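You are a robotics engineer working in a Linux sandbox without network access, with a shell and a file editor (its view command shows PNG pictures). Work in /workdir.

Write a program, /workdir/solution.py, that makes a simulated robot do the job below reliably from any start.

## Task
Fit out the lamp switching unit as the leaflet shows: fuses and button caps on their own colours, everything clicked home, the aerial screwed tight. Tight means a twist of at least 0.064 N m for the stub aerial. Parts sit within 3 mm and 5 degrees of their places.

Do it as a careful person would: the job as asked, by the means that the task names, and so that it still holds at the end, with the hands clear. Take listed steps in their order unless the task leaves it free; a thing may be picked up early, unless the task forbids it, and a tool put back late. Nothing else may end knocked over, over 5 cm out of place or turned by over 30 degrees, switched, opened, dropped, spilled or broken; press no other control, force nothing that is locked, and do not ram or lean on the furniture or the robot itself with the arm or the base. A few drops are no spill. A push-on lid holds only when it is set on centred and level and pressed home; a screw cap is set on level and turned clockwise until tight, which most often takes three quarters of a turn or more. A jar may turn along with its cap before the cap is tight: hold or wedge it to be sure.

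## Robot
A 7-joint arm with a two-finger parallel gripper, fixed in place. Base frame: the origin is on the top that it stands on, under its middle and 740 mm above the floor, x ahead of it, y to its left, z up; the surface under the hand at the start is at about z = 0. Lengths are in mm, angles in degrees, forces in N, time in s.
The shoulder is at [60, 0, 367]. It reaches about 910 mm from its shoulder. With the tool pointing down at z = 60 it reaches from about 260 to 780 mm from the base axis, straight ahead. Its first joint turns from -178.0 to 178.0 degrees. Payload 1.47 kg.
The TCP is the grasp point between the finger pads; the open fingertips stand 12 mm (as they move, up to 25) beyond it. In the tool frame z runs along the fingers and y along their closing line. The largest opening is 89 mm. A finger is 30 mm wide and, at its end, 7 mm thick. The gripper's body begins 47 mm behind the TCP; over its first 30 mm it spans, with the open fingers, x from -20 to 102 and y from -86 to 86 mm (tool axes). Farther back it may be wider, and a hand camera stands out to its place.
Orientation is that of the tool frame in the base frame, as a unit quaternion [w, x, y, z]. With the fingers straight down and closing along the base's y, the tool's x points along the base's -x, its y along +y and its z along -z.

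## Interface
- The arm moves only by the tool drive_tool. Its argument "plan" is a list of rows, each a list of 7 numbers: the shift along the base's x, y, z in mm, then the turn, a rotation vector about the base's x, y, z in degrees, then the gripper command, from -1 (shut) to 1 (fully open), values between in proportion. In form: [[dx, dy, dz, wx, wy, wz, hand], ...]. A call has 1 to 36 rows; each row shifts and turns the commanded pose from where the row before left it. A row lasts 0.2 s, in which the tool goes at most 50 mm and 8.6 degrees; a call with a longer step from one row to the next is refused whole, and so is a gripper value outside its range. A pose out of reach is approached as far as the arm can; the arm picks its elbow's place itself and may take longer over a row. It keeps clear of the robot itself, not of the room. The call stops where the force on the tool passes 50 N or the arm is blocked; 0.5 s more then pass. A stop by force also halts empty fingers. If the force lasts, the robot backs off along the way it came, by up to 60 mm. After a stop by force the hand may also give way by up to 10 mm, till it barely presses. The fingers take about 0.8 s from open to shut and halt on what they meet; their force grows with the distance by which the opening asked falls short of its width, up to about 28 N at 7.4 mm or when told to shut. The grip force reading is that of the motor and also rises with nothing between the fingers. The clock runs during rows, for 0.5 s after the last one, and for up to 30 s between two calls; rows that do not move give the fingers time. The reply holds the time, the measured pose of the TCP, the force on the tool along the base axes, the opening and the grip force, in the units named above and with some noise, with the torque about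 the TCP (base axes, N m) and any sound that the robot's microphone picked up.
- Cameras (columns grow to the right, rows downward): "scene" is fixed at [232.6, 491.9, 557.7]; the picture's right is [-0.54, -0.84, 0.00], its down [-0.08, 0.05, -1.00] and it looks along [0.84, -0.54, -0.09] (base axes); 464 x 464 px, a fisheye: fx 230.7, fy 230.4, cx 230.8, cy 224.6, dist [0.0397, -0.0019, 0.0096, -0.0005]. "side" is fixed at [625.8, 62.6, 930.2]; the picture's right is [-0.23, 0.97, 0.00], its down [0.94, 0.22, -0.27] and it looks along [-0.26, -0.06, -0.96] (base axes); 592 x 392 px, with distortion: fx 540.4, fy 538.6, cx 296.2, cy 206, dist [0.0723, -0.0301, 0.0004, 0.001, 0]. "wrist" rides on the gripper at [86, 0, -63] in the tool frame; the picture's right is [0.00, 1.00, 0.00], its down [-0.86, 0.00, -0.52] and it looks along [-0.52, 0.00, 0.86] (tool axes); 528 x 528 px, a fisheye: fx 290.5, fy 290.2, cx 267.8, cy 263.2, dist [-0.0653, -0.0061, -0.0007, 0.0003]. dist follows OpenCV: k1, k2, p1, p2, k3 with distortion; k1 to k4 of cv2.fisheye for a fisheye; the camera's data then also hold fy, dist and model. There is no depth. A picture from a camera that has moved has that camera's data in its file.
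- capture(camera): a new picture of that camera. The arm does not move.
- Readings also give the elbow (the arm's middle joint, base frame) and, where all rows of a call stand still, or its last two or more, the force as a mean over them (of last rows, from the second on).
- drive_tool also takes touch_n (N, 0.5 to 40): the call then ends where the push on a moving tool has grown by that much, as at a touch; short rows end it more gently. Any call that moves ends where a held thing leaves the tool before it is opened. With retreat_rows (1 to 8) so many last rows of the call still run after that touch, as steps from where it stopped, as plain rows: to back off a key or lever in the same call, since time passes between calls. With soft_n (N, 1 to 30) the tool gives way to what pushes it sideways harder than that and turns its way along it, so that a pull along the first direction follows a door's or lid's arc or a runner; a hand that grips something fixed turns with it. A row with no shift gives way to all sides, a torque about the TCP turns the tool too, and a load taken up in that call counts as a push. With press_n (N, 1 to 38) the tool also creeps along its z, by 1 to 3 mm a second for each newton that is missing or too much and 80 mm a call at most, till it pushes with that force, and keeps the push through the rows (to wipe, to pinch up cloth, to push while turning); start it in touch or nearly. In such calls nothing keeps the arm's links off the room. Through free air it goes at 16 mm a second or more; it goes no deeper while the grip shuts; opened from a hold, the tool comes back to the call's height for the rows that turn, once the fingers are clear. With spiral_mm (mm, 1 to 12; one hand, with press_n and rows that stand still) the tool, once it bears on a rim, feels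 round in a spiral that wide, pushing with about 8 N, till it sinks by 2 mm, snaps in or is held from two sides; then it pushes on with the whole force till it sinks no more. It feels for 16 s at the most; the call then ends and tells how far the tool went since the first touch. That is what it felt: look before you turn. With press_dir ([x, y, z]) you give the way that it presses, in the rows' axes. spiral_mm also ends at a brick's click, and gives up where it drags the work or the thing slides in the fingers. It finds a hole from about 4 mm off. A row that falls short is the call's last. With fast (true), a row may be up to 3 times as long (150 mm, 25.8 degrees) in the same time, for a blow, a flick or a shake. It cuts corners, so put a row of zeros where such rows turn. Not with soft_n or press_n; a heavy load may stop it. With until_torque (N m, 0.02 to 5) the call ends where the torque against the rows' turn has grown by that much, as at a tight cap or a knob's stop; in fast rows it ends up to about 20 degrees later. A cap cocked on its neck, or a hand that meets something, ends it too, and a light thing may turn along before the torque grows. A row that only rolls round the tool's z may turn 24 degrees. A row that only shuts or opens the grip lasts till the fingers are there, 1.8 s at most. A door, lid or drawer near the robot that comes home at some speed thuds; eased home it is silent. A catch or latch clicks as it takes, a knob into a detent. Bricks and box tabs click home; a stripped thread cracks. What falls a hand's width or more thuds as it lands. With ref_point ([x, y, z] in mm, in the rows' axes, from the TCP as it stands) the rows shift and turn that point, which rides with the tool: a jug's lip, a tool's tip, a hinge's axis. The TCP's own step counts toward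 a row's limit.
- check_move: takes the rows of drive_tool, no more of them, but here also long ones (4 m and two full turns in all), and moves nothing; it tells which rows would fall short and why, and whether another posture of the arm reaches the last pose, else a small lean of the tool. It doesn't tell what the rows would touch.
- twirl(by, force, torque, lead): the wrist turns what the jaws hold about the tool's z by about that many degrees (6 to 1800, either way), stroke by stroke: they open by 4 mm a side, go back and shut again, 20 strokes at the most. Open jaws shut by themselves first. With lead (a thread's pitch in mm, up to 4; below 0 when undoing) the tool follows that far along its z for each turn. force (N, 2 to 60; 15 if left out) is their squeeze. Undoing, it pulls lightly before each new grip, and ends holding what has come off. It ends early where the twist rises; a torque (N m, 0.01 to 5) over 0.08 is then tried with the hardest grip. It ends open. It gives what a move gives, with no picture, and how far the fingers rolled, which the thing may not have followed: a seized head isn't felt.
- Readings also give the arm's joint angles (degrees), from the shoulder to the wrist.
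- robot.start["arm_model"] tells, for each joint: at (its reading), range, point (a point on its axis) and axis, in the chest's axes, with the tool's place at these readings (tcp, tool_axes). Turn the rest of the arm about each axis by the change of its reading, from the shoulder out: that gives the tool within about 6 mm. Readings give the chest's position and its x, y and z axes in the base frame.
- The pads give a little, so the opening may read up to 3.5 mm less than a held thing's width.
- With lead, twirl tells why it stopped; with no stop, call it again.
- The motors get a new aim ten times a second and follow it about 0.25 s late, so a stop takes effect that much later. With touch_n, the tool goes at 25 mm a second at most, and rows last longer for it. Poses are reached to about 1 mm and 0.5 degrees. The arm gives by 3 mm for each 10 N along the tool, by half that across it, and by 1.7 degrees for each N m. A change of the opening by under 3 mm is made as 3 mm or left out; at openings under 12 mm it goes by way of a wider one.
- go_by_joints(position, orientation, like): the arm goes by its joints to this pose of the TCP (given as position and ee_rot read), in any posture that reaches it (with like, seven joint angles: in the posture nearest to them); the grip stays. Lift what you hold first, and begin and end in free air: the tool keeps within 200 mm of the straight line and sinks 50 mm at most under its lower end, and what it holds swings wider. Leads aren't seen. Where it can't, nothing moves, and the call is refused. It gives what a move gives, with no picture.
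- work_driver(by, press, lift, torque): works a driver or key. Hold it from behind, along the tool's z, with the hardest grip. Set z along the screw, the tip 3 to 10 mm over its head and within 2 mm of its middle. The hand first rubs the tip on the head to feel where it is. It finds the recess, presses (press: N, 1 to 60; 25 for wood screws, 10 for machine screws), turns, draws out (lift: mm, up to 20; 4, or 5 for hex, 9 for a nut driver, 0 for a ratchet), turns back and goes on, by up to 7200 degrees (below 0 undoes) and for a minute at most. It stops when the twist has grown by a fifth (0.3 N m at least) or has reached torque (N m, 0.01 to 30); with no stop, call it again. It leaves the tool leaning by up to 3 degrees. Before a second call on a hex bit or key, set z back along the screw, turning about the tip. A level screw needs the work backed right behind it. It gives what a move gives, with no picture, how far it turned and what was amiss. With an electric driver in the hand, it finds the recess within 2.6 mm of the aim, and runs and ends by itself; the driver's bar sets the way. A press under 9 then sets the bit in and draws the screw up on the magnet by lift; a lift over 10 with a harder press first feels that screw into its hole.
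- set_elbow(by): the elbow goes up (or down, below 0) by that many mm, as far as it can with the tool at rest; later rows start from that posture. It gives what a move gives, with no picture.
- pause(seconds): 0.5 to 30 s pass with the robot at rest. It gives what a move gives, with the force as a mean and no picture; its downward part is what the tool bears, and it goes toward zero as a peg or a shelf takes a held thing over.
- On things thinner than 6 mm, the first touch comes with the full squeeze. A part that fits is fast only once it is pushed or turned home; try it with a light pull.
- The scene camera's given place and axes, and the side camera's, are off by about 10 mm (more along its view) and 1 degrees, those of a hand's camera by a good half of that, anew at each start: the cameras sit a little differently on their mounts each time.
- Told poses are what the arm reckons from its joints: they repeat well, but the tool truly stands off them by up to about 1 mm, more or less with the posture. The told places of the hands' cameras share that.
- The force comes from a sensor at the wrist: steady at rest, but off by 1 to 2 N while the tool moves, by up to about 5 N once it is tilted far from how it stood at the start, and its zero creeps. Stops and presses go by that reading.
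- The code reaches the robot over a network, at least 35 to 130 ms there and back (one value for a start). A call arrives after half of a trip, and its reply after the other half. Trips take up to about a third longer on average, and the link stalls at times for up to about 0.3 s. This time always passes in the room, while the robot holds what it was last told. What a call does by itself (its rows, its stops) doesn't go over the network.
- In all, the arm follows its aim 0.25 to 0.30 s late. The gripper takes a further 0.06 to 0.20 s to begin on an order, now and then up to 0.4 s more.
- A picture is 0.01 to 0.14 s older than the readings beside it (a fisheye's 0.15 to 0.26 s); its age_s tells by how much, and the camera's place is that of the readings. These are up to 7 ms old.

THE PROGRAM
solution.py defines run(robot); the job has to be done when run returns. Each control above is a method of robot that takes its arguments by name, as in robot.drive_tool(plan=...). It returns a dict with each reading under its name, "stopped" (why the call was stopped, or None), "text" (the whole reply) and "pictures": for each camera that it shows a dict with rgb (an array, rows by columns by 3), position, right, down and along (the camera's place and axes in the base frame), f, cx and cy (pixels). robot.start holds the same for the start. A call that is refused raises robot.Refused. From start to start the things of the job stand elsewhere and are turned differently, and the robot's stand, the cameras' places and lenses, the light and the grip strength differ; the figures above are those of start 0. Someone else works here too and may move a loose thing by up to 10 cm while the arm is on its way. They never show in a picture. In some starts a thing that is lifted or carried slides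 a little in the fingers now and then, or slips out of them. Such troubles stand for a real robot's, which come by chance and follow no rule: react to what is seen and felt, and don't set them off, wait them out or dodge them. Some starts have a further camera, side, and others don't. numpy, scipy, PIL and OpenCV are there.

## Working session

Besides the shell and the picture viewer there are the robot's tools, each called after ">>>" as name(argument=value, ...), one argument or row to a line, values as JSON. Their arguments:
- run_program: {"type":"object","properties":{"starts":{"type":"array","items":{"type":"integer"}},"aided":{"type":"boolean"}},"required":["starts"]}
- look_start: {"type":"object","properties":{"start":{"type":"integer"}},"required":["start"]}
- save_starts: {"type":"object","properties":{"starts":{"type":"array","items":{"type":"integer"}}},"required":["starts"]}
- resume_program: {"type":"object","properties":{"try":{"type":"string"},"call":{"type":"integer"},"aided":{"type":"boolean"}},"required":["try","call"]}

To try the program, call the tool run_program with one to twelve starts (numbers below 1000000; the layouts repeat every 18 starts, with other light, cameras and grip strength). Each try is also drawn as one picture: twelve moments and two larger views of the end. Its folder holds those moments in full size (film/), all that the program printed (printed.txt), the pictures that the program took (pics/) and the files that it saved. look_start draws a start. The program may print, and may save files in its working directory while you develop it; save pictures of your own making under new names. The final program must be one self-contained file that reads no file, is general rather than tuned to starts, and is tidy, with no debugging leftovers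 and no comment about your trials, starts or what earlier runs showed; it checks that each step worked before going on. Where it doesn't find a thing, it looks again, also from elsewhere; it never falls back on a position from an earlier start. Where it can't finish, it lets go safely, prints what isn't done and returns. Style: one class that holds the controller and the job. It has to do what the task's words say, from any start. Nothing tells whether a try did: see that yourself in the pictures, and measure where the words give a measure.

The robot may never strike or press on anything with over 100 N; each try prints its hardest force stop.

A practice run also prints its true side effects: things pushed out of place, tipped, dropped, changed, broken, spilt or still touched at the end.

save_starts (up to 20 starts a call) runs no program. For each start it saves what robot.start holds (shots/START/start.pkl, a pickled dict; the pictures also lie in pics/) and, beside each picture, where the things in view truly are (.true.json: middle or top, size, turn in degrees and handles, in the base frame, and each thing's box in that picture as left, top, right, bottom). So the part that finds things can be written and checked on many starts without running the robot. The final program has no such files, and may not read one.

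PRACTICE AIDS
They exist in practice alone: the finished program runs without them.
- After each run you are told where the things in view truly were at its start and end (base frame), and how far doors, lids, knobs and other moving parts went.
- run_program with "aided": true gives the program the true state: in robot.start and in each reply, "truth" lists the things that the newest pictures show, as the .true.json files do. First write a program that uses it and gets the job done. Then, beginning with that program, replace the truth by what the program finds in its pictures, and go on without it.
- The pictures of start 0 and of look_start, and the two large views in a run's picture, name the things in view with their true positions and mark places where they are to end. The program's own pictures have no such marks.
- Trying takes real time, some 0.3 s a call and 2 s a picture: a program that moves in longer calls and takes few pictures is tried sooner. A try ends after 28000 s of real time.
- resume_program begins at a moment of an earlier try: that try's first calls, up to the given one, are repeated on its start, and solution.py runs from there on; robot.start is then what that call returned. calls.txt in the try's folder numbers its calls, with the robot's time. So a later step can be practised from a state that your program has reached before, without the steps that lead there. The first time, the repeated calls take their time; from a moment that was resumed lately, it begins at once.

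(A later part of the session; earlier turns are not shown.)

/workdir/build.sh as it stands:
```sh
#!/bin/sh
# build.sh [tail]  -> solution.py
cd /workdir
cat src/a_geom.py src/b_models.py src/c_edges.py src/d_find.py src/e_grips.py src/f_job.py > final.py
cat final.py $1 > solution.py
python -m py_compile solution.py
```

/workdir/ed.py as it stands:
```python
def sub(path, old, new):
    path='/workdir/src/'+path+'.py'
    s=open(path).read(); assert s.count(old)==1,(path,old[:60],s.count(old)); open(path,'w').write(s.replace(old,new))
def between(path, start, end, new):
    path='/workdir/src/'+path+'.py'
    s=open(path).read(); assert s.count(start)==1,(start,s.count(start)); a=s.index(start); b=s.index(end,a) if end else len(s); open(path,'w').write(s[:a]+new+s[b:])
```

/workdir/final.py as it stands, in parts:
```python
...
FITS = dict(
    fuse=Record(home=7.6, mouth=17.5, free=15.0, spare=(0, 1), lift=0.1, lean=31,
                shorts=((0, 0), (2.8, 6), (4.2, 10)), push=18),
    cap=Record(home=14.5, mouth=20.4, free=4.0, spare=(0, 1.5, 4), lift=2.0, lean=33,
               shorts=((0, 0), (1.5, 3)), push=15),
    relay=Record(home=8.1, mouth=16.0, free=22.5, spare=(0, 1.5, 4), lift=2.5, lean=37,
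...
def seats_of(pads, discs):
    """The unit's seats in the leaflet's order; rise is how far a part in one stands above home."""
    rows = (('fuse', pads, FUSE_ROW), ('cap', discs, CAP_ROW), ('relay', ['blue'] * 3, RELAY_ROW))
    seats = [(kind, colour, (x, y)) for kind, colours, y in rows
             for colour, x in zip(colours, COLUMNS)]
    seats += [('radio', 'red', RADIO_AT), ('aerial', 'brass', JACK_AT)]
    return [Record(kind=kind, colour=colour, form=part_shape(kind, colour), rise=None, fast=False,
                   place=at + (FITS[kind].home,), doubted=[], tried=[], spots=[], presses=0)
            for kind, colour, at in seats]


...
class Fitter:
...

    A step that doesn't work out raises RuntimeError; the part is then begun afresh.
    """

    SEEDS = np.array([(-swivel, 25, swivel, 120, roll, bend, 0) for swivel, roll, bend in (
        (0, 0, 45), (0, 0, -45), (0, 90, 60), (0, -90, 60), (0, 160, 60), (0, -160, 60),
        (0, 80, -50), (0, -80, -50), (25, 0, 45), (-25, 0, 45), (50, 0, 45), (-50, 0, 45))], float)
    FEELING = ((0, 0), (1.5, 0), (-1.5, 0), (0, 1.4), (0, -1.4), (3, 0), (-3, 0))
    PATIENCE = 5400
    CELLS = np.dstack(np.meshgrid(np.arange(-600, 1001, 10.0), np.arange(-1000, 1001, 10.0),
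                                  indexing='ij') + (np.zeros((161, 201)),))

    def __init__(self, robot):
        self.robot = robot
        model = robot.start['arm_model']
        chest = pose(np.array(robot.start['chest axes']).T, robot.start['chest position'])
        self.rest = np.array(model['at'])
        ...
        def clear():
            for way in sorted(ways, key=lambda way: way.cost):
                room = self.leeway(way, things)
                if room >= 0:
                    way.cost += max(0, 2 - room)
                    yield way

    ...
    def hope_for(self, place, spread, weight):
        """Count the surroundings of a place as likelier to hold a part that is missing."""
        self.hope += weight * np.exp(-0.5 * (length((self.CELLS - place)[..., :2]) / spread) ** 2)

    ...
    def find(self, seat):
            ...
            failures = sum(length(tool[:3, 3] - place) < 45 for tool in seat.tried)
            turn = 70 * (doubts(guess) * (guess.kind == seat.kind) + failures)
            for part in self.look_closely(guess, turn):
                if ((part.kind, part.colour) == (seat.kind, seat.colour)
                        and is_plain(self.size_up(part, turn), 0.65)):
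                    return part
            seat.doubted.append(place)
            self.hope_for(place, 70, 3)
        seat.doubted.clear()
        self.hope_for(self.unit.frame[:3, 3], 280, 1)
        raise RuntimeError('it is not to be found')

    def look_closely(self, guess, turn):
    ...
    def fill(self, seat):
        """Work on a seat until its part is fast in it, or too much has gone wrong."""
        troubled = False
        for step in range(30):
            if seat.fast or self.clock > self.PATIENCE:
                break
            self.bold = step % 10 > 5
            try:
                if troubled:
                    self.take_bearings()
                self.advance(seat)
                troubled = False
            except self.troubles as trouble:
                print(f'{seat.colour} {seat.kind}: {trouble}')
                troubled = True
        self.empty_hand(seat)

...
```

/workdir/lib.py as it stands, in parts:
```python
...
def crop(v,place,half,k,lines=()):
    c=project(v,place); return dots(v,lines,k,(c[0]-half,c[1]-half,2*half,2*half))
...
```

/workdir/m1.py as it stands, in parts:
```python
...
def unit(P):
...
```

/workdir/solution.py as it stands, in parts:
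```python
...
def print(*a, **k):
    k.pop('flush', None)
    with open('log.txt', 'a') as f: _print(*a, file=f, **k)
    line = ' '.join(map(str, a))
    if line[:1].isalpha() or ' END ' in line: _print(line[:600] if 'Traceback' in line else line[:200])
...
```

```bash
cd /workdir; for r in runs/038_* runs/040_* runs/046_* runs/047_* runs/048_*; do n=$(grep -c "not to be found" $r/log.txt); t=$(grep -c "^[a-z]* [a-z]*: " $r/log.txt); e=$(grep " END " $r/log.txt | cut -d' ' -f2); f=$(grep " END " $r/log.txt | grep -c None); echo "${r#runs/}:$e nf$n tr$t fail$f"; done | awk '{split($1,a,":t"); split(a[2],b,"/"); if (b[1]>1450 || $2!="nf0" || $4!="fail0") print}' | tr '\n' ';'
```

```text
038_start122:t1402/1478 nf1 tr44 fail1;038_start125:t1844/2035 nf0 tr14 fail0;040_start126:t3926/4309 nf18 tr66 fail1;040_start129:t4010/4250 nf45 tr45 fail1;040_start134:t1531/1958 nf0 tr3 fail0;040_start137:t1516/1950 nf0 tr4 fail0;046_start126:t2672/2946 nf15 tr21 fail1;046_start129:t1454/1807 nf0 tr1 fail0;046_start2043:t1616/1957 nf0 tr9 fail0;046_start2059:t1474/1837 nf0 tr1 fail0;047_start144:t1549/1853 nf0 tr5 fail0;047_start145:t1713/2100 nf0 tr5 fail0;047_start151:t1530/1867 nf0 tr3 fail0;047_start152:t1526/2014 nf0 tr2 fail0;048_start154:t2610/2982 nf28 tr29 fail1;048_start156:t2543/2964 nf14 tr17 fail1;048_start160:t1629/2174 nf0 tr5 fail0;
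```

```bash
cd /workdir; cat > tmp/e6.py <<'EOF'
from ed import *
sub('f_job',"    PATIENCE = 5400","    PATIENCE = 3300")
sub('f_job','''        seat.doubted.clear()
        self.hope_for(self.unit.frame[:3, 3], 280, 1)
''','''        seat.doubted.clear()
        seat.misses += 1
        self.hope_for(self.unit.frame[:3, 3], 280, 1)
''')
sub('f_job','''        troubled = False
        for step in range(30):
            if seat.fast or self.clock > self.PATIENCE:
''','''        troubled, seat.misses = False, 0
        for step in range(30):
            if seat.fast or seat.misses > 2 or self.clock > self.PATIENCE:
''')
sub('b_models',"""                   place=at + (FITS[kind].home,), doubted=[], tried=[], spots=[], presses=0)""","""                   place=at + (FITS[kind].home,), doubted=[], tried=[], spots=[], presses=0,
                   misses=0)""")
EOF
PYTHONPATH=. python tmp/e6.py; ./build.sh; awk 'length>100' solution.py; python -m pyflakes solution.py 2>&1 | head; python - <<'EOF'
import ast,re
s=open('/workdir/solution.py').read(); t=ast.parse(s)
names=[n.name for n in ast.walk(t) if isinstance(n,(ast.FunctionDef,ast.ClassDef))]
names+=[x.id for n in t.body if isinstance(n,ast.Assign) for tg in n.targets for x in ast.walk(tg) if isinstance(x,ast.Name)]
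names+=[a.asname or a.name for n in t.body if isinstance(n,(ast.Import,ast.ImportFrom)) for a in n.names]
names+=list(set(re.findall(r'self\.(\w+)',s)))
print('used once:',[n for n in set(names) if len(re.findall(r'\b'+n+r'\b',s))<2])
print('classes',[n.name for n in t.body if isinstance(n,ast.ClassDef)],'lines',s.count('\n'))
for m in re.findall(r"^    (\w+)=\(\(\d",s,re.M): 
    if len(re.findall("'"+m+"'",s))<1: print('look unused',m)
EOF
grep -n "open(\|pickle\|truth\|trial \|start [0-9]\|earlier run\|TODO" solution.py | head; cmp solution.py final.py; rm -rf src_053; cp -r src src_053; cp solution.py final_053.py; free -m | head -2; df -h /workdir | tail -1
```

```text
python3.13: No module named pyflakes
used once: ['__init__']
classes ['Fitter'] lines 2173
583:    Where red alone or blue alone is overexposed, it may in truth be stronger than it shows.
1555:            trial = Record(form=self.unit.form, frame=self.unit.frame)
               total        used        free      shared  buff/cache   available
Mem:            3984         405        2671          13        1168        3579
/dev/vda        252G   14G   69G  17% /
```

>>> run_program(
  starts=[163,164,165,166,167,168,169,170,171,172],
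  aided=false,
)

```text
start 163: the program ran to its end; ended at 1369 s after 841 calls; force stops 0; side effects: none; picture: runs/053_start163/film.png
truly, at the start (base frame, mm): lamp switching unit middle [550.0, 65.0, 11.0], turned 0.0 degrees; relay middle [344.0, 25.0, 11.0], turned -98.0 degrees; relay middle [346.0, 93.0, 11.0], turned 166.0 degrees; relay middle [260.0, -65.0, 11.0], turned -159.0 degrees; purple fuse middle [771.0, -35.0, 3.0], turned -155.0 degrees; red fuse middle [570.0, 171.0, 3.0], turned -91.0 degrees; yellow fuse middle [783.0, -223.0, 3.0], turned -170.0 degrees; blue button cap middle [515.0, -82.0, 7.0], turned -30.0 degrees; white button cap middle [690.0, -46.0, 7.0], turned 143.0 degrees; orange button cap middle [425.0, -140.0, 7.0], turned 115.0 degrees; radio board middle [748.0, 165.0, 6.0], turned 5.0 degrees; stub aerial middle [847.0, 147.0, 6.0], turned -172.0 degrees; leaflet middle [539.0, 339.0, 133.0], turned -10.0 degrees
truly, at the end (base frame, mm): lamp switching unit middle [550.0, 65.0, 11.0], turned 0.0 degrees; relay middle [526.0, 97.0, 26.0], turned -180.0 degrees; relay middle [468.0, 97.0, 26.0], turned 180.0 degrees; relay middle [584.0, 97.0, 26.0], turned -180.0 degrees; purple fuse middle [468.0, 56.0, 18.0], turned 180.0 degrees; red fuse middle [526.0, 56.0, 18.0], turned 179.0 degrees; yellow fuse middle [584.0, 56.0, 18.0], turned -180.0 degrees; blue button cap middle [468.0, 20.0, 21.0], turned -14.0 degrees; white button cap middle [526.0, 20.0, 21.0], turned 141.0 degrees; orange button cap middle [584.0, 20.0, 21.0], turned 129.0 degrees; radio board middle [638.0, 40.0, 14.0], turned 0.0 degrees; stub aerial middle [638.0, 110.0, 41.0], turned -57.0 degrees; leaflet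 middle [539.0, 339.0, 133.0], turned -10.0 degrees
truly, parts that move: bench meter range knob turns from 0 (shut) to 180 (open) degrees: 0 at the start, 0 to 0 on the way, 0 at the end
red fuse: the fingers met something
red fuse: the fingers did not close on it
blue relay: it has shifted in the fingers

start 164: the program ran to its end; ended at 1192 s after 736 calls; force stops 0; side effects: none; picture: runs/053_start164/film.png
truly, at the start (base frame, mm): lamp switching unit middle [352.0, -267.0, 11.0], turned -130.0 degrees; relay middle [354.0, 97.0, 11.0], turned -40.0 degrees; relay middle [274.0, -98.0, 11.0], turned -170.0 degrees; relay middle [219.0, -4.0, 11.0], turned 35.0 degrees; purple fuse middle [510.0, -366.0, 3.0], turned 26.0 degrees; red fuse middle [484.0, -306.0, 3.0], turned 18.0 degrees; yellow fuse middle [696.0, -337.0, 3.0], turned 80.0 degrees; blue button cap middle [160.0, -145.0, 7.0], turned 170.0 degrees; white button cap middle [295.0, 18.0, 7.0], turned 59.0 degrees; orange button cap middle [343.0, -19.0, 7.0], turned -120.0 degrees; radio board middle [515.0, -482.0, 6.0], turned -84.0 degrees; stub aerial middle [572.0, -304.0, 6.0], turned 152.0 degrees
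truly, at the end (base frame, mm): lamp switching unit middle [351.0, -267.0, 11.0], turned -131.0 degrees; relay middle [391.0, -269.0, 26.0], turned -131.0 degrees; relay middle [429.0, -225.0, 26.0], turned -131.0 degrees; relay middle [353.0, -313.0, 26.0], turned -130.0 degrees; purple fuse middle [398.0, -199.0, 18.0], turned -130.0 degrees; red fuse middle [360.0, -243.0, 18.0], turned -130.0 degrees; yellow fuse middle [322.0, -287.0, 18.0], turned -131.0 degrees; blue button cap middle [370.0, -175.0, 21.0], turned 179.0 degrees; white button cap middle [333.0, -219.0, 21.0], turned 34.0 degrees; orange button cap middle [295.0, -263.0, 21.0], turned -161.0 degrees; radio board middle [275.0, -317.0, 14.0], turned -131.0 degrees; stub aerial middle [328.0, -363.0, 41.0], turned -44.0 degrees; leaflet middle [619.0, -53.0, 133.0], turned -56.0 degrees
truly, parts that move: bench meter range knob turns from 0 (shut) to 180 (open) degrees: 0 at the start, 0 to 0 on the way, 0 at the end

start 165: the program ran to its end; ended at 1363 s after 851 calls; force stops 0; side effects: none; picture: runs/053_start165/film.png
truly, at the start (base frame, mm): lamp switching unit middle [437.0, -227.0, 11.0], turned -48.0 degrees; relay middle [117.0, -167.0, 11.0], turned -58.0 degrees; relay middle [214.0, -14.0, 11.0], turned -133.0 degrees; relay middle [213.0, -180.0, 11.0], turned -15.0 degrees; purple fuse middle [707.0, -506.0, 3.0], turned 104.0 degrees; red fuse middle [648.0, -331.0, 3.0], turned -62.0 degrees; yellow fuse middle [475.0, -453.0, 3.0], turned 58.0 degrees; blue button cap middle [337.0, 57.0, 7.0], turned 153.0 degrees; white button cap middle [282.0, -261.0, 7.0], turned 69.0 degrees; orange button cap middle [280.0, -44.0, 7.0],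 turned -72.0 degrees; radio board middle [487.0, -587.0, 6.0], turned 5.0 degrees; stub aerial middle [607.0, -359.0, 6.0], turned -32.0 degrees
truly, at the end (base frame, mm): lamp switching unit middle [438.0, -227.0, 11.0], turned -49.0 degrees; relay middle [485.0, -231.0, 26.0], turned 131.0 degrees; relay middle [408.0, -144.0, 26.0], turned 132.0 degrees; relay middle [446.0, -188.0, 26.0], turned 132.0 degrees; purple fuse middle [377.0, -171.0, 18.0], turned 131.0 degrees; red fuse middle [416.0, -215.0, 18.0], turned 131.0 degrees; yellow fuse middle [454.0, -258.0, 18.0], turned 131.0 degrees; blue button cap middle [350.0, -195.0, 21.0], turned 119.0 degrees; white button cap middle [389.0, -239.0, 21.0], turned 81.0 degrees; orange button cap middle [427.0, -282.0, 21.0], turned -90.0 degrees; radio board middle [478.0, -309.0, 14.0], turned -48.0 degrees; stub aerial middle [530.0, -263.0, 41.0], turned -74.0 degrees; leaflet middle [653.0, -112.0, 133.0], turned -43.0 degrees
truly, parts that move: bench meter range knob turns from 0 (shut) to 180 (open) degrees: 0 at the start, 0 to 0 on the way, 0 at the end
purple fuse: the fingers did not close on it

start 166: the program ran to its end; ended at 1359 s after 779 calls; force stops 0; side effects: none; picture: runs/053_start166/film.png
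truly, at the start (base frame, mm): lamp switching unit middle [275.0, -316.0, 11.0], turned -136.0 degrees; relay middle [351.0, -27.0, 11.0], turned -30.0 degrees; relay middle [389.0, -175.0, 11.0], turned -126.0 degrees; relay middle [330.0, 130.0, 11.0], turned -69.0 degrees; purple fuse middle [547.0, -501.0, 3.0], turned -142.0 degrees; red fuse middle [460.0, -159.0, 3.0], turned 5.0 degrees; yellow fuse middle [334.0, -436.0, 3.0], turned -88.0 degrees; blue button cap middle [309.0, -66.0, 7.0], turned -143.0 degrees; white button cap middle [218.0, -12.0, 7.0], turned -72.0 degrees; orange button cap middle [199.0, -137.0, 7.0], turned 84.0 degrees; radio board middle [559.0, -594.0, 6.0], turned 107.0 degrees; stub aerial middle [426.0, -373.0, 6.0], turned -171.0 degrees; leaflet middle [542.0, -25.0, 133.0], turned -46.0 degrees
truly, at the end (base frame, mm): lamp switching unit middle [275.0, -316.0, 11.0], turned -136.0 degrees; relay middle [356.0, -281.0, 26.0], turned -135.0 degrees; relay middle [273.0, -362.0, 26.0], turned -136.0 degrees; relay middle [315.0, -322.0, 26.0], turned -136.0 degrees; purple fuse middle [327.0, -252.0, 18.0], turned -136.0 degrees; red fuse middle [286.0, -292.0, 18.0], turned -136.0 degrees; yellow fuse middle [244.0, -333.0, 18.0], turned -136.0 degrees; blue button cap middle [302.0, -226.0, 21.0], turned -166.0 degrees; white button cap middle [261.0, -267.0, 21.0], turned 119.0 degrees; orange button cap middle [219.0, -307.0, 21.0], turned 61.0 degrees; radio board middle [195.0, -359.0, 14.0], turned -136.0 degrees; stub aerial middle [244.0, -409.0, 41.0], turned -56.0 degrees
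truly, parts that move: bench meter range knob turns from 0 (shut) to 180 (open) degrees: 0 at the start, 0 to 0 on the way, 0 at the end

start 167: the program ran to its end; ended at 1471 s after 873 calls; force stops 1, the hardest at 50 N; side effects: none; picture: runs/053_start167/film.png
truly, at the start (base frame, mm): lamp switching unit middle [235.0, -391.0, 11.0], turned -90.0 degrees; relay middle [276.0, -215.0, 11.0], turned 9.0 degrees; relay middle [186.0, 6.0, 11.0], turned -116.0 degrees; relay middle [17.0, -352.0, 11.0], turned -87.0 degrees; purple fuse middle [126.0, -645.0, 3.0], turned 136.0 degrees; red fuse middle [248.0, -684.0, 5.0], turned 26.0 degrees; yellow fuse middle [73.0, -466.0, 3.0], turned -144.0 degrees; blue button cap middle [75.0, -302.0, 7.0], turned -6.0 degrees; white button cap middle [99.0, -372.0, 7.0], turned -23.0 degrees; orange button cap middle [195.0, -111.0, 7.0], turned -173.0 degrees; radio board middle [152.0, -580.0, 6.0], turned 146.0 degrees; stub aerial middle [147.0, -712.0, 6.0], turned 104.0 degrees; leaflet middle [467.0, -364.0, 133.0], turned -79.0 degrees
truly, at the end (base frame, mm): lamp switching unit middle [235.0, -391.0, 11.0], turned -90.0 degrees; relay middle [267.0, -367.0, 26.0], turned 90.0 degrees; relay middle [267.0, -425.0, 26.0], turned 89.0 degrees; relay middle [267.0, -309.0, 26.0], turned 89.0 degrees; purple fuse middle [226.0, -309.0, 18.0], turned 89.0 degrees; red fuse middle [226.0, -367.0, 18.0], turned 90.0 degrees; yellow fuse middle [226.0, -425.0, 18.0], turned 90.0 degrees; blue button cap middle [190.0, -309.0, 21.0], turned 11.0 degrees; white button cap middle [190.0, -367.0, 21.0], turned -23.0 degrees; orange button cap middle [190.0, -425.0, 21.0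], turned 173.0 degrees; radio board middle [209.0, -479.0, 14.0], turned -90.0 degrees; stub aerial middle [279.0, -480.0, 41.0], turned -105.0 degrees; leaflet middle [467.0, -364.0, 133.0], turned -79.0 degrees
truly, parts that move: bench meter range knob turns from 0 (shut) to 180 (open) degrees: 0 at the start, 0 to 0 on the way, 0 at the end
red fuse: the fingers did not close on it
blue relay: it is not where it was
blue relay: it is not where it was
blue relay: it is not where it was
blue relay: it is not where it was
blue relay: it slipped out of the fingers
blue relay: it has shifted in the fingers

start 168: the program ran to its end; ended at 1319 s after 793 calls; force stops 0; side effects: none; picture: runs/053_start168/film.png
truly, at the start (base frame, mm): lamp switching unit middle [366.0, -435.0, 11.0], turned 136.0 degrees; relay middle [268.0, -188.0, 11.0], turned 166.0 degrees; relay middle [547.0, -306.0, 11.0], turned -35.0 degrees; relay middle [323.0, -114.0, 11.0], turned -24.0 degrees; purple fuse middle [508.0, -605.0, 3.0], turned -144.0 degrees; red fuse middle [786.0, -304.0, 3.0], turned -74.0 degrees; yellow fuse middle [526.0, -177.0, 3.0], turned 18.0 degrees; blue button cap middle [416.0, -211.0, 7.0], turned 121.0 degrees; white button cap middle [401.0, -13.0, 7.0], turned 2.0 degrees; orange button cap middle [501.0, -216.0, 7.0], turned -111.0 degrees; radio board middle [649.0, -333.0, 6.0], turned -109.0 degrees; stub aerial middle [615.0, -441.0, 6.0], turned -49.0 degrees
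truly, at the end (base frame, mm): lamp switching unit middle [366.0, -434.0, 11.0], turned 136.0 degrees; relay middle [319.0, -433.0, 26.0], turned 136.0 degrees; relay middle [402.0, -514.0, 26.0], turned -44.0 degrees; relay middle [361.0, -474.0, 26.0], turned -44.0 degrees; purple fuse middle [431.0, -485.0, 18.0], turned -44.0 degrees; red fuse middle [389.0, -444.0, 18.0], turned -44.0 degrees; yellow fuse middle [347.0, -404.0, 18.0], turned -45.0 degrees; blue button cap middle [456.0, -459.0, 21.0], turned 89.0 degrees; white button cap middle [414.0, -419.0, 21.0], turned -42.0 degrees; orange button cap middle [373.0, -378.0, 21.0], turned -147.0 degrees; radio board middle [320.0, -355.0, 14.0], turned 136.0 degrees; stub aerial middle [271.0, -405.0, 41.0], turned -114.0 degrees
truly, parts that move: bench meter range knob turns from 0 (shut) to 180 (open) degrees: 0 at the start, 0 to 0 on the way, 0 at the end
blue relay: the fingers did not close on it

start 169: the program ran to its end; ended at 2098 s after 1276 calls; force stops 0; side effects: none; picture: runs/053_start169/film.png
truly, at the start (base frame, mm): lamp switching unit middle [442.0, -335.0, 11.0], turned 44.0 degrees; relay middle [317.0, -279.0, 11.0], turned -55.0 degrees; relay middle [203.0, 13.0, 11.0], turned -98.0 degrees; relay middle [260.0, -199.0, 11.0], turned 168.0 degrees; purple fuse middle [638.0, -542.0, 3.0], turned -180.0 degrees; red fuse middle [725.0, -441.0, 5.0], turned 79.0 degrees; yellow fuse middle [692.0, -328.0, 3.0], turned 99.0 degrees; blue button cap middle [417.0, -152.0, 7.0], turned -118.0 degrees; white button cap middle [534.0, 33.0, 7.0], turned 39.0 degrees; orange button cap middle [332.0, -76.0, 7.0], turned 9.0 degrees; radio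 board middle [656.0, -300.0, 6.0], turned -47.0 degrees; stub aerial middle [732.0, -379.0, 6.0], turned -27.0 degrees
truly, at the end (base frame, mm): lamp switching unit middle [441.0, -334.0, 11.0], turned 44.0 degrees; relay middle [402.0, -329.0, 26.0], turned -136.0 degrees; relay middle [360.0, -369.0, 26.0], turned -136.0 degrees; relay middle [443.0, -288.0, 26.0], turned -136.0 degrees; purple fuse middle [389.0, -398.0, 18.0], turned -136.0 degrees; red fuse middle [430.0, -358.0, 18.0], turned -135.0 degrees; yellow fuse middle [472.0, -317.0, 18.0], turned -136.0 degrees; blue button cap middle [414.0, -424.0, 21.0], turned -146.0 degrees; white button cap middle [456.0, -383.0, 21.0], turned -88.0 degrees; orange button cap middle [497.0, -343.0, 21.0], turned -21.0 degrees; radio board middle [522.0, -291.0, 14.0], turned 44.0 degrees; stub aerial middle [473.0, -241.0, 41.0], turned -23.0 degrees; leaflet middle [729.0, -161.0, 133.0], turned -50.0 degrees
truly, parts that move: bench meter range knob turns from 0 (shut) to 180 (open) degrees: 0 at the start, 0 to 0 on the way, 0 at the end
red fuse: the fingers did not come down on it
red fuse: the fingers did not come down on it
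red fuse: the fingers did not come down on it
red fuse: it lies too near something else
red fuse: the fingers did not close on it
blue relay: it does not go into its socket

start 170: the program ran to its end; ended at 1297 s after 779 calls; force stops 0; side effects: none; picture: runs/053_start170/film.png
truly, at the start (base frame, mm): lamp switching unit middle [428.0, -272.0, 11.0], turned -46.0 degrees; relay middle [256.0, -63.0, 11.0], turned -68.0 degrees; relay middle [239.0, 2.0, 11.0], turned -1.0 degrees; relay middle [274.0, -137.0, 11.0], turned 138.0 degrees; purple fuse middle [490.0, -471.0, 3.0], turned -90.0 degrees; red fuse middle [527.0, -209.0, 3.0], turned -180.0 degrees; yellow fuse middle [521.0, -650.0, 3.0], turned 173.0 degrees; blue button cap middle [330.0, -72.0, 7.0], turned 56.0 degrees; white button cap middle [177.0, -216.0, 7.0], turned 68.0 degrees; orange button cap middle [220.0, -162.0, 7.0], turned 29.0 degrees; radio board middle [542.0, -529.0, 6.0], turned -136.0 degrees; stub aerial middle [683.0, -369.0, 6.0], turned 117.0 degrees
truly, at the end (base frame, mm): lamp switching unit middle [427.0, -273.0, 11.0], turned -47.0 degrees; relay middle [434.0, -233.0, 26.0], turned 133.0 degrees; relay middle [474.0, -275.0, 26.0], turned 134.0 degrees; relay middle [394.0, -191.0, 26.0], turned -46.0 degrees; purple fuse middle [364.0, -219.0, 18.0], turned 133.0 degrees; red fuse middle [404.0, -261.0, 18.0], turned 134.0 degrees; yellow fuse middle [444.0, -303.0, 18.0], turned 134.0 degrees; blue button cap middle [338.0, -244.0, 21.0], turned 42.0 degrees; white button cap middle [378.0, -286.0, 21.0], turned 82.0 degrees; orange button cap middle [418.0, -328.0, 21.0], turned 41.0 degrees; radio board middle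 [469.0, -354.0, 14.0], turned -47.0 degrees; stub aerial middle [520.0, -306.0, 41.0], turned -84.0 degrees; leaflet middle [643.0, -126.0, 133.0], turned -48.0 degrees
truly, parts that move: bench meter range knob turns from 0 (shut) to 180 (open) degrees: 0 at the start, 0 to 0 on the way, 0 at the end

start 171: the program ran to its end; ended at 1339 s after 778 calls; force stops 0; side effects: none; picture: runs/053_start171/film.png
truly, at the start (base frame, mm): lamp switching unit middle [529.0, -240.0, 11.0], turned -45.0 degrees; relay middle [471.0, -44.0, 11.0], turned -151.0 degrees; relay middle [417.0, -89.0, 11.0], turned -35.0 degrees; relay middle [274.0, -21.0, 11.0], turned -5.0 degrees; purple fuse middle [499.0, -484.0, 3.0], turned 5.0 degrees; red fuse middle [711.0, -408.0, 6.0], turned 11.0 degrees; yellow fuse middle [621.0, -140.0, 3.0], turned -53.0 degrees; blue button cap middle [312.0, -131.0, 7.0], turned -141.0 degrees; white button cap middle [406.0, -346.0, 7.0], turned -4.0 degrees; orange button cap middle [282.0, 69.0, 7.0], turned -148.0 degrees; radio board middle [576.0, -552.0, 6.0], turned -97.0 degrees; stub aerial middle [784.0, -352.0, 6.0], turned -70.0 degrees; leaflet middle [783.0, -103.0, 133.0], turned -47.0 degrees
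truly, at the end (base frame, mm): lamp switching unit middle [529.0, -240.0, 11.0], turned -45.0 degrees; relay middle [576.0, -241.0, 26.0], turned 135.0 degrees; relay middle [534.0, -201.0, 26.0], turned -44.0 degrees; relay middle [493.0, -160.0, 26.0], turned -45.0 degrees; purple fuse middle [464.0, -189.0, 18.0], turned 136.0 degrees; red fuse middle [506.0, -230.0, 18.0], turned 135.0 degrees; yellow fuse middle [547.0, -271.0, 18.0], turned 135.0 degrees; blue button cap middle [439.0, -215.0, 21.0], turned -148.0 degrees; white button cap middle [480.0, -256.0, 21.0], turned 7.0 degrees; orange button cap middle [522.0, -296.0, 21.0], turned 164.0 degrees; radio board middle [574.0, -320.0, 14.0], turned -45.0 degrees; stub aerial middle [623.0, -270.0, 41.0], turned -38.0 degrees; leaflet middle [783.0, -103.0, 133.0], turned -47.0 degrees
truly, parts that move: bench meter range knob turns from 0 (shut) to 180 (open) degrees: 0 at the start, 0 to 0 on the way, 0 at the end

start 172: the program ran to its end; ended at 1757 s after 1074 calls; force stops 0; side effects: none; picture: runs/053_start172/film.png
truly, at the start (base frame, mm): lamp switching unit middle [470.0, -166.0, 11.0], turned -45.0 degrees; relay middle [217.0, 100.0, 11.0], turned -27.0 degrees; relay middle [390.0, 51.0, 11.0], turned -151.0 degrees; relay middle [314.0, 75.0, 11.0], turned 139.0 degrees; purple fuse middle [493.0, -340.0, 3.0], turned -137.0 degrees; red fuse middle [643.0, -177.0, 3.0], turned 64.0 degrees; yellow fuse middle [734.0, -269.0, 3.0], turned 20.0 degrees; blue button cap middle [332.0, -47.0, 7.0], turned 41.0 degrees; white button cap middle [267.0, -66.0, 7.0], turned 127.0 degrees; orange button cap middle [304.0, -153.0, 7.0], turned -125.0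 degrees; radio board middle [555.0, -470.0, 6.0], turned 89.0 degrees; stub aerial middle [654.0, -272.0, 6.0], turned -157.0 degrees; leaflet middle [673.0, -3.0, 133.0], turned -48.0 degrees
truly, at the end (base frame, mm): lamp switching unit middle [470.0, -165.0, 11.0], turned -45.0 degrees; relay middle [516.0, -167.0, 26.0], turned 135.0 degrees; relay middle [435.0, -84.0, 26.0], turned 134.0 degrees; relay middle [476.0, -125.0, 26.0], turned 135.0 degrees; purple fuse middle [406.0, -113.0, 18.0], turned 136.0 degrees; red fuse middle [447.0, -154.0, 18.0], turned -45.0 degrees; yellow fuse middle [488.0, -195.0, 18.0], turned 136.0 degrees; blue button cap middle [380.0, -139.0, 21.0], turned 29.0 degrees; white button cap middle [421.0, -180.0, 21.0], turned 117.0 degrees; orange button cap middle [462.0, -221.0, 21.0], turned -140.0 degrees; radio board middle [515.0, -245.0, 14.0], turned -45.0 degrees; stub aerial middle [564.0, -195.0, 41.0], turned -50.0 degrees; leaflet middle [673.0, -3.0, 133.0], turned -48.0 degrees
truly, parts that move: bench meter range knob turns from 0 (shut) to 180 (open) degrees: 0 at the start, 0 to 0 on the way, 0 at the end
red fuse: it slipped out of the fingers
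yellow fuse: the fingers did not close on it
blue relay: it is not where it was
blue relay: it is not where it was
brass aerial: it does not go into its socket
```

```bash
cd /workdir && md5sum solution.py final.py final_053.py && ls runs | tail -15 && ls runs/053_start167 && tail -40 runs/053_start167/printed.txt
```

```text
598b27935fed122bce6dc25afa60643d  solution.py
598b27935fed122bce6dc25afa60643d  final.py
598b27935fed122bce6dc25afa60643d  final_053.py
051_start160
052_start153
052_start156
052_start157
052_start160
053_start163
053_start164
053_start165
053_start166
053_start167
053_start168
053_start169
053_start170
053_start171
053_start172
calls.txt
film
film.png
pics
printed.txt
solution.py
red fuse: the fingers did not close on it
blue relay: it is not where it was
blue relay: it is not where it was
blue relay: it is not where it was
blue relay: it is not where it was
blue relay: it slipped out of the fingers
blue relay: it has shifted in the fingers
```

View /workdir/runs/053_start167/film.png

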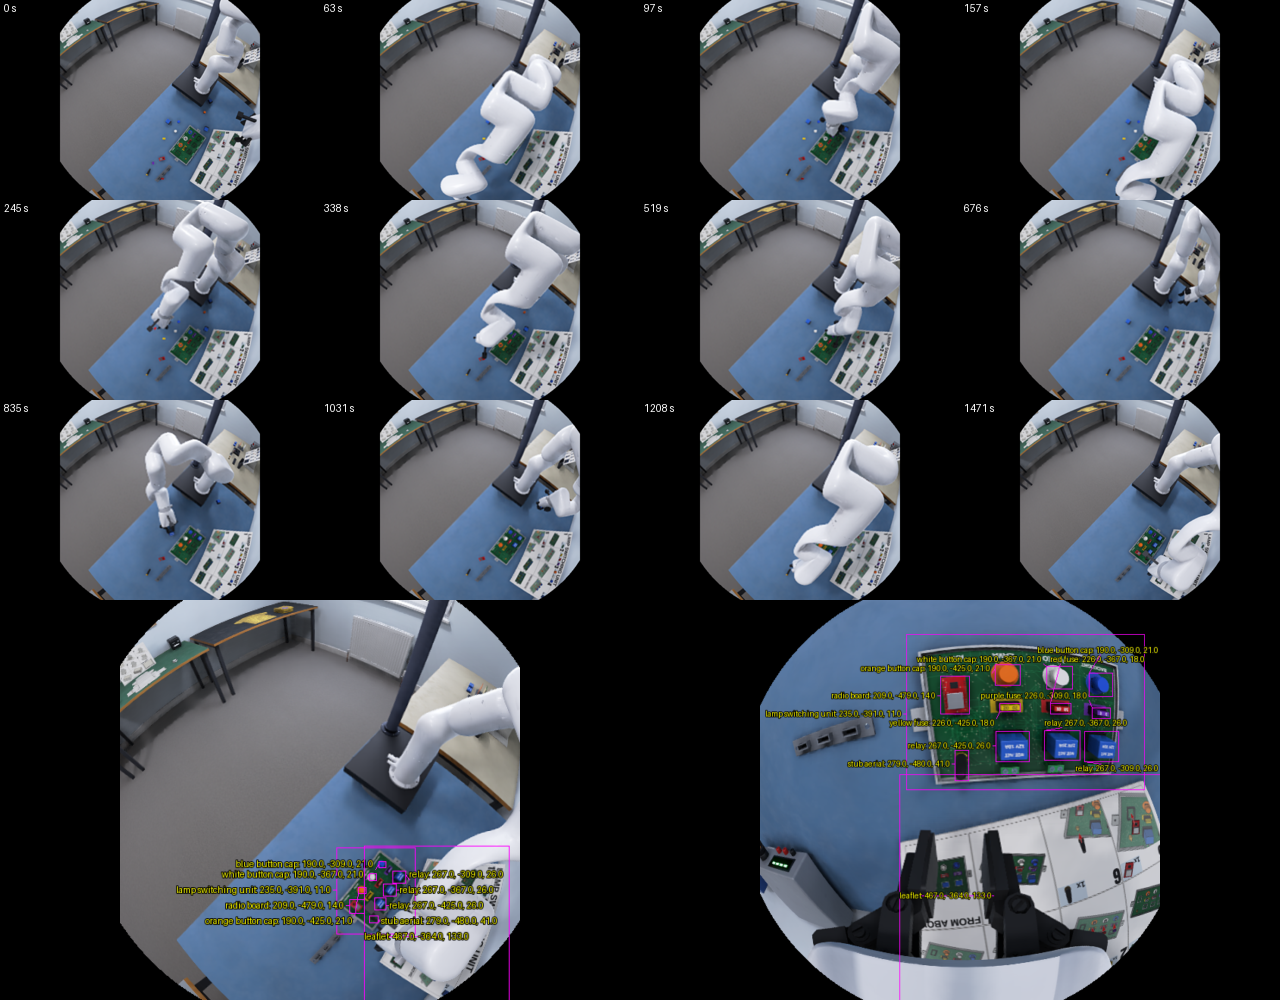

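```bash
cd /workdir && for s in $(seq 163 172); do echo "== $s  $(md5sum < runs/053_start$s/solution.py | cut -c1-8)"; cat runs/053_start$s/printed.txt; done; echo; head -5 runs/053_start167/calls.txt | cut -c1-300; grep -n -i -E "force|block" runs/053_start167/calls.txt | cut -c1-260 | head -20; wc -l runs/053_start167/calls.txt
```

```text
== 163  598b2793
red fuse: the fingers met something
red fuse: the fingers did not close on it
blue relay: it has shifted in the fingers
== 164  598b2793
== 165  598b2793
purple fuse: the fingers did not close on it
== 166  598b2793
== 167  598b2793
red fuse: the fingers did not close on it
blue relay: it is not where it was
blue relay: it is not where it was
blue relay: it is not where it was
blue relay: it is not where it was
blue relay: it slipped out of the fingers
blue relay: it has shifted in the fingers
== 168  598b2793
blue relay: the fingers did not close on it
== 169  598b2793
red fuse: the fingers did not come down on it
red fuse: the fingers did not come down on it
red fuse: the fingers did not come down on it
red fuse: it lies too near something else
red fuse: the fingers did not close on it
blue relay: it does not go into its socket
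== 170  598b2793
== 171  598b2793
== 172  598b2793
red fuse: it slipped out of the fingers
yellow fuse: the fingers did not close on it
blue relay: it is not where it was
blue relay: it is not where it was
brass aerial: it does not go into its socket

1 0.1 s capture
2 6.9 s go_by_joints
3 7.0 s capture
4 9.4 s go_by_joints
5 9.5 s capture
871 runs/053_start167/calls.txt
```

```bash
cd /workdir && ls runs/053_start167/pics | tail -8; ls runs/053_start167/film | head -30
```

```text
897_wrist.json
897_wrist.png
918_wrist.json
918_wrist.png
924_wrist.json
924_wrist.png
935_wrist.json
935_wrist.png
00_0s.png
01_63s.png
02_97s.png
03_157s.png
04_245s.png
05_338s.png
06_519s.png
07_676s.png
08_835s.png
09_1031s.png
10_1208s.png
11_1471s.png
```

```bash
cd /workdir && mkdir -p /tmp/ends && python3 - <<'E'
from PIL import Image, ImageDraw
starts=list(range(163,173))
for k in range(0,10,2):
    sheet=Image.new('RGB',(1760,800))
    for j,s in enumerate(starts[k:k+2]):
        im=Image.open(f'runs/053_start{s}/film.png').convert('RGB').crop((740,600,1180,1000)).resize((880,800),Image.LANCZOS)
        ImageDraw.Draw(im).text((5,5),str(s),fill=(255,255,255))
        sheet.paste(im,(880*j,0))
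    sheet.save(f'/tmp/ends/e{k//2}.png')
E
cat runs/053_start167/pics/935_wrist.json | head -c 600
```

```text
{"position": [193.5, -470.7, 184.4], "right": [0.0942, 0.9956, -0.0036], "down": [0.8454, -0.078, 0.5285], "along": [0.5257, -0.0529, -0.849], "f": 290.5, "cx": 267.8, "cy": 263.2, "fy": 290.2, "dist": [-0.0653, -0.0061, -0.0007, 0.0003], "model": "fisheye", "age_s": 0.228}
```

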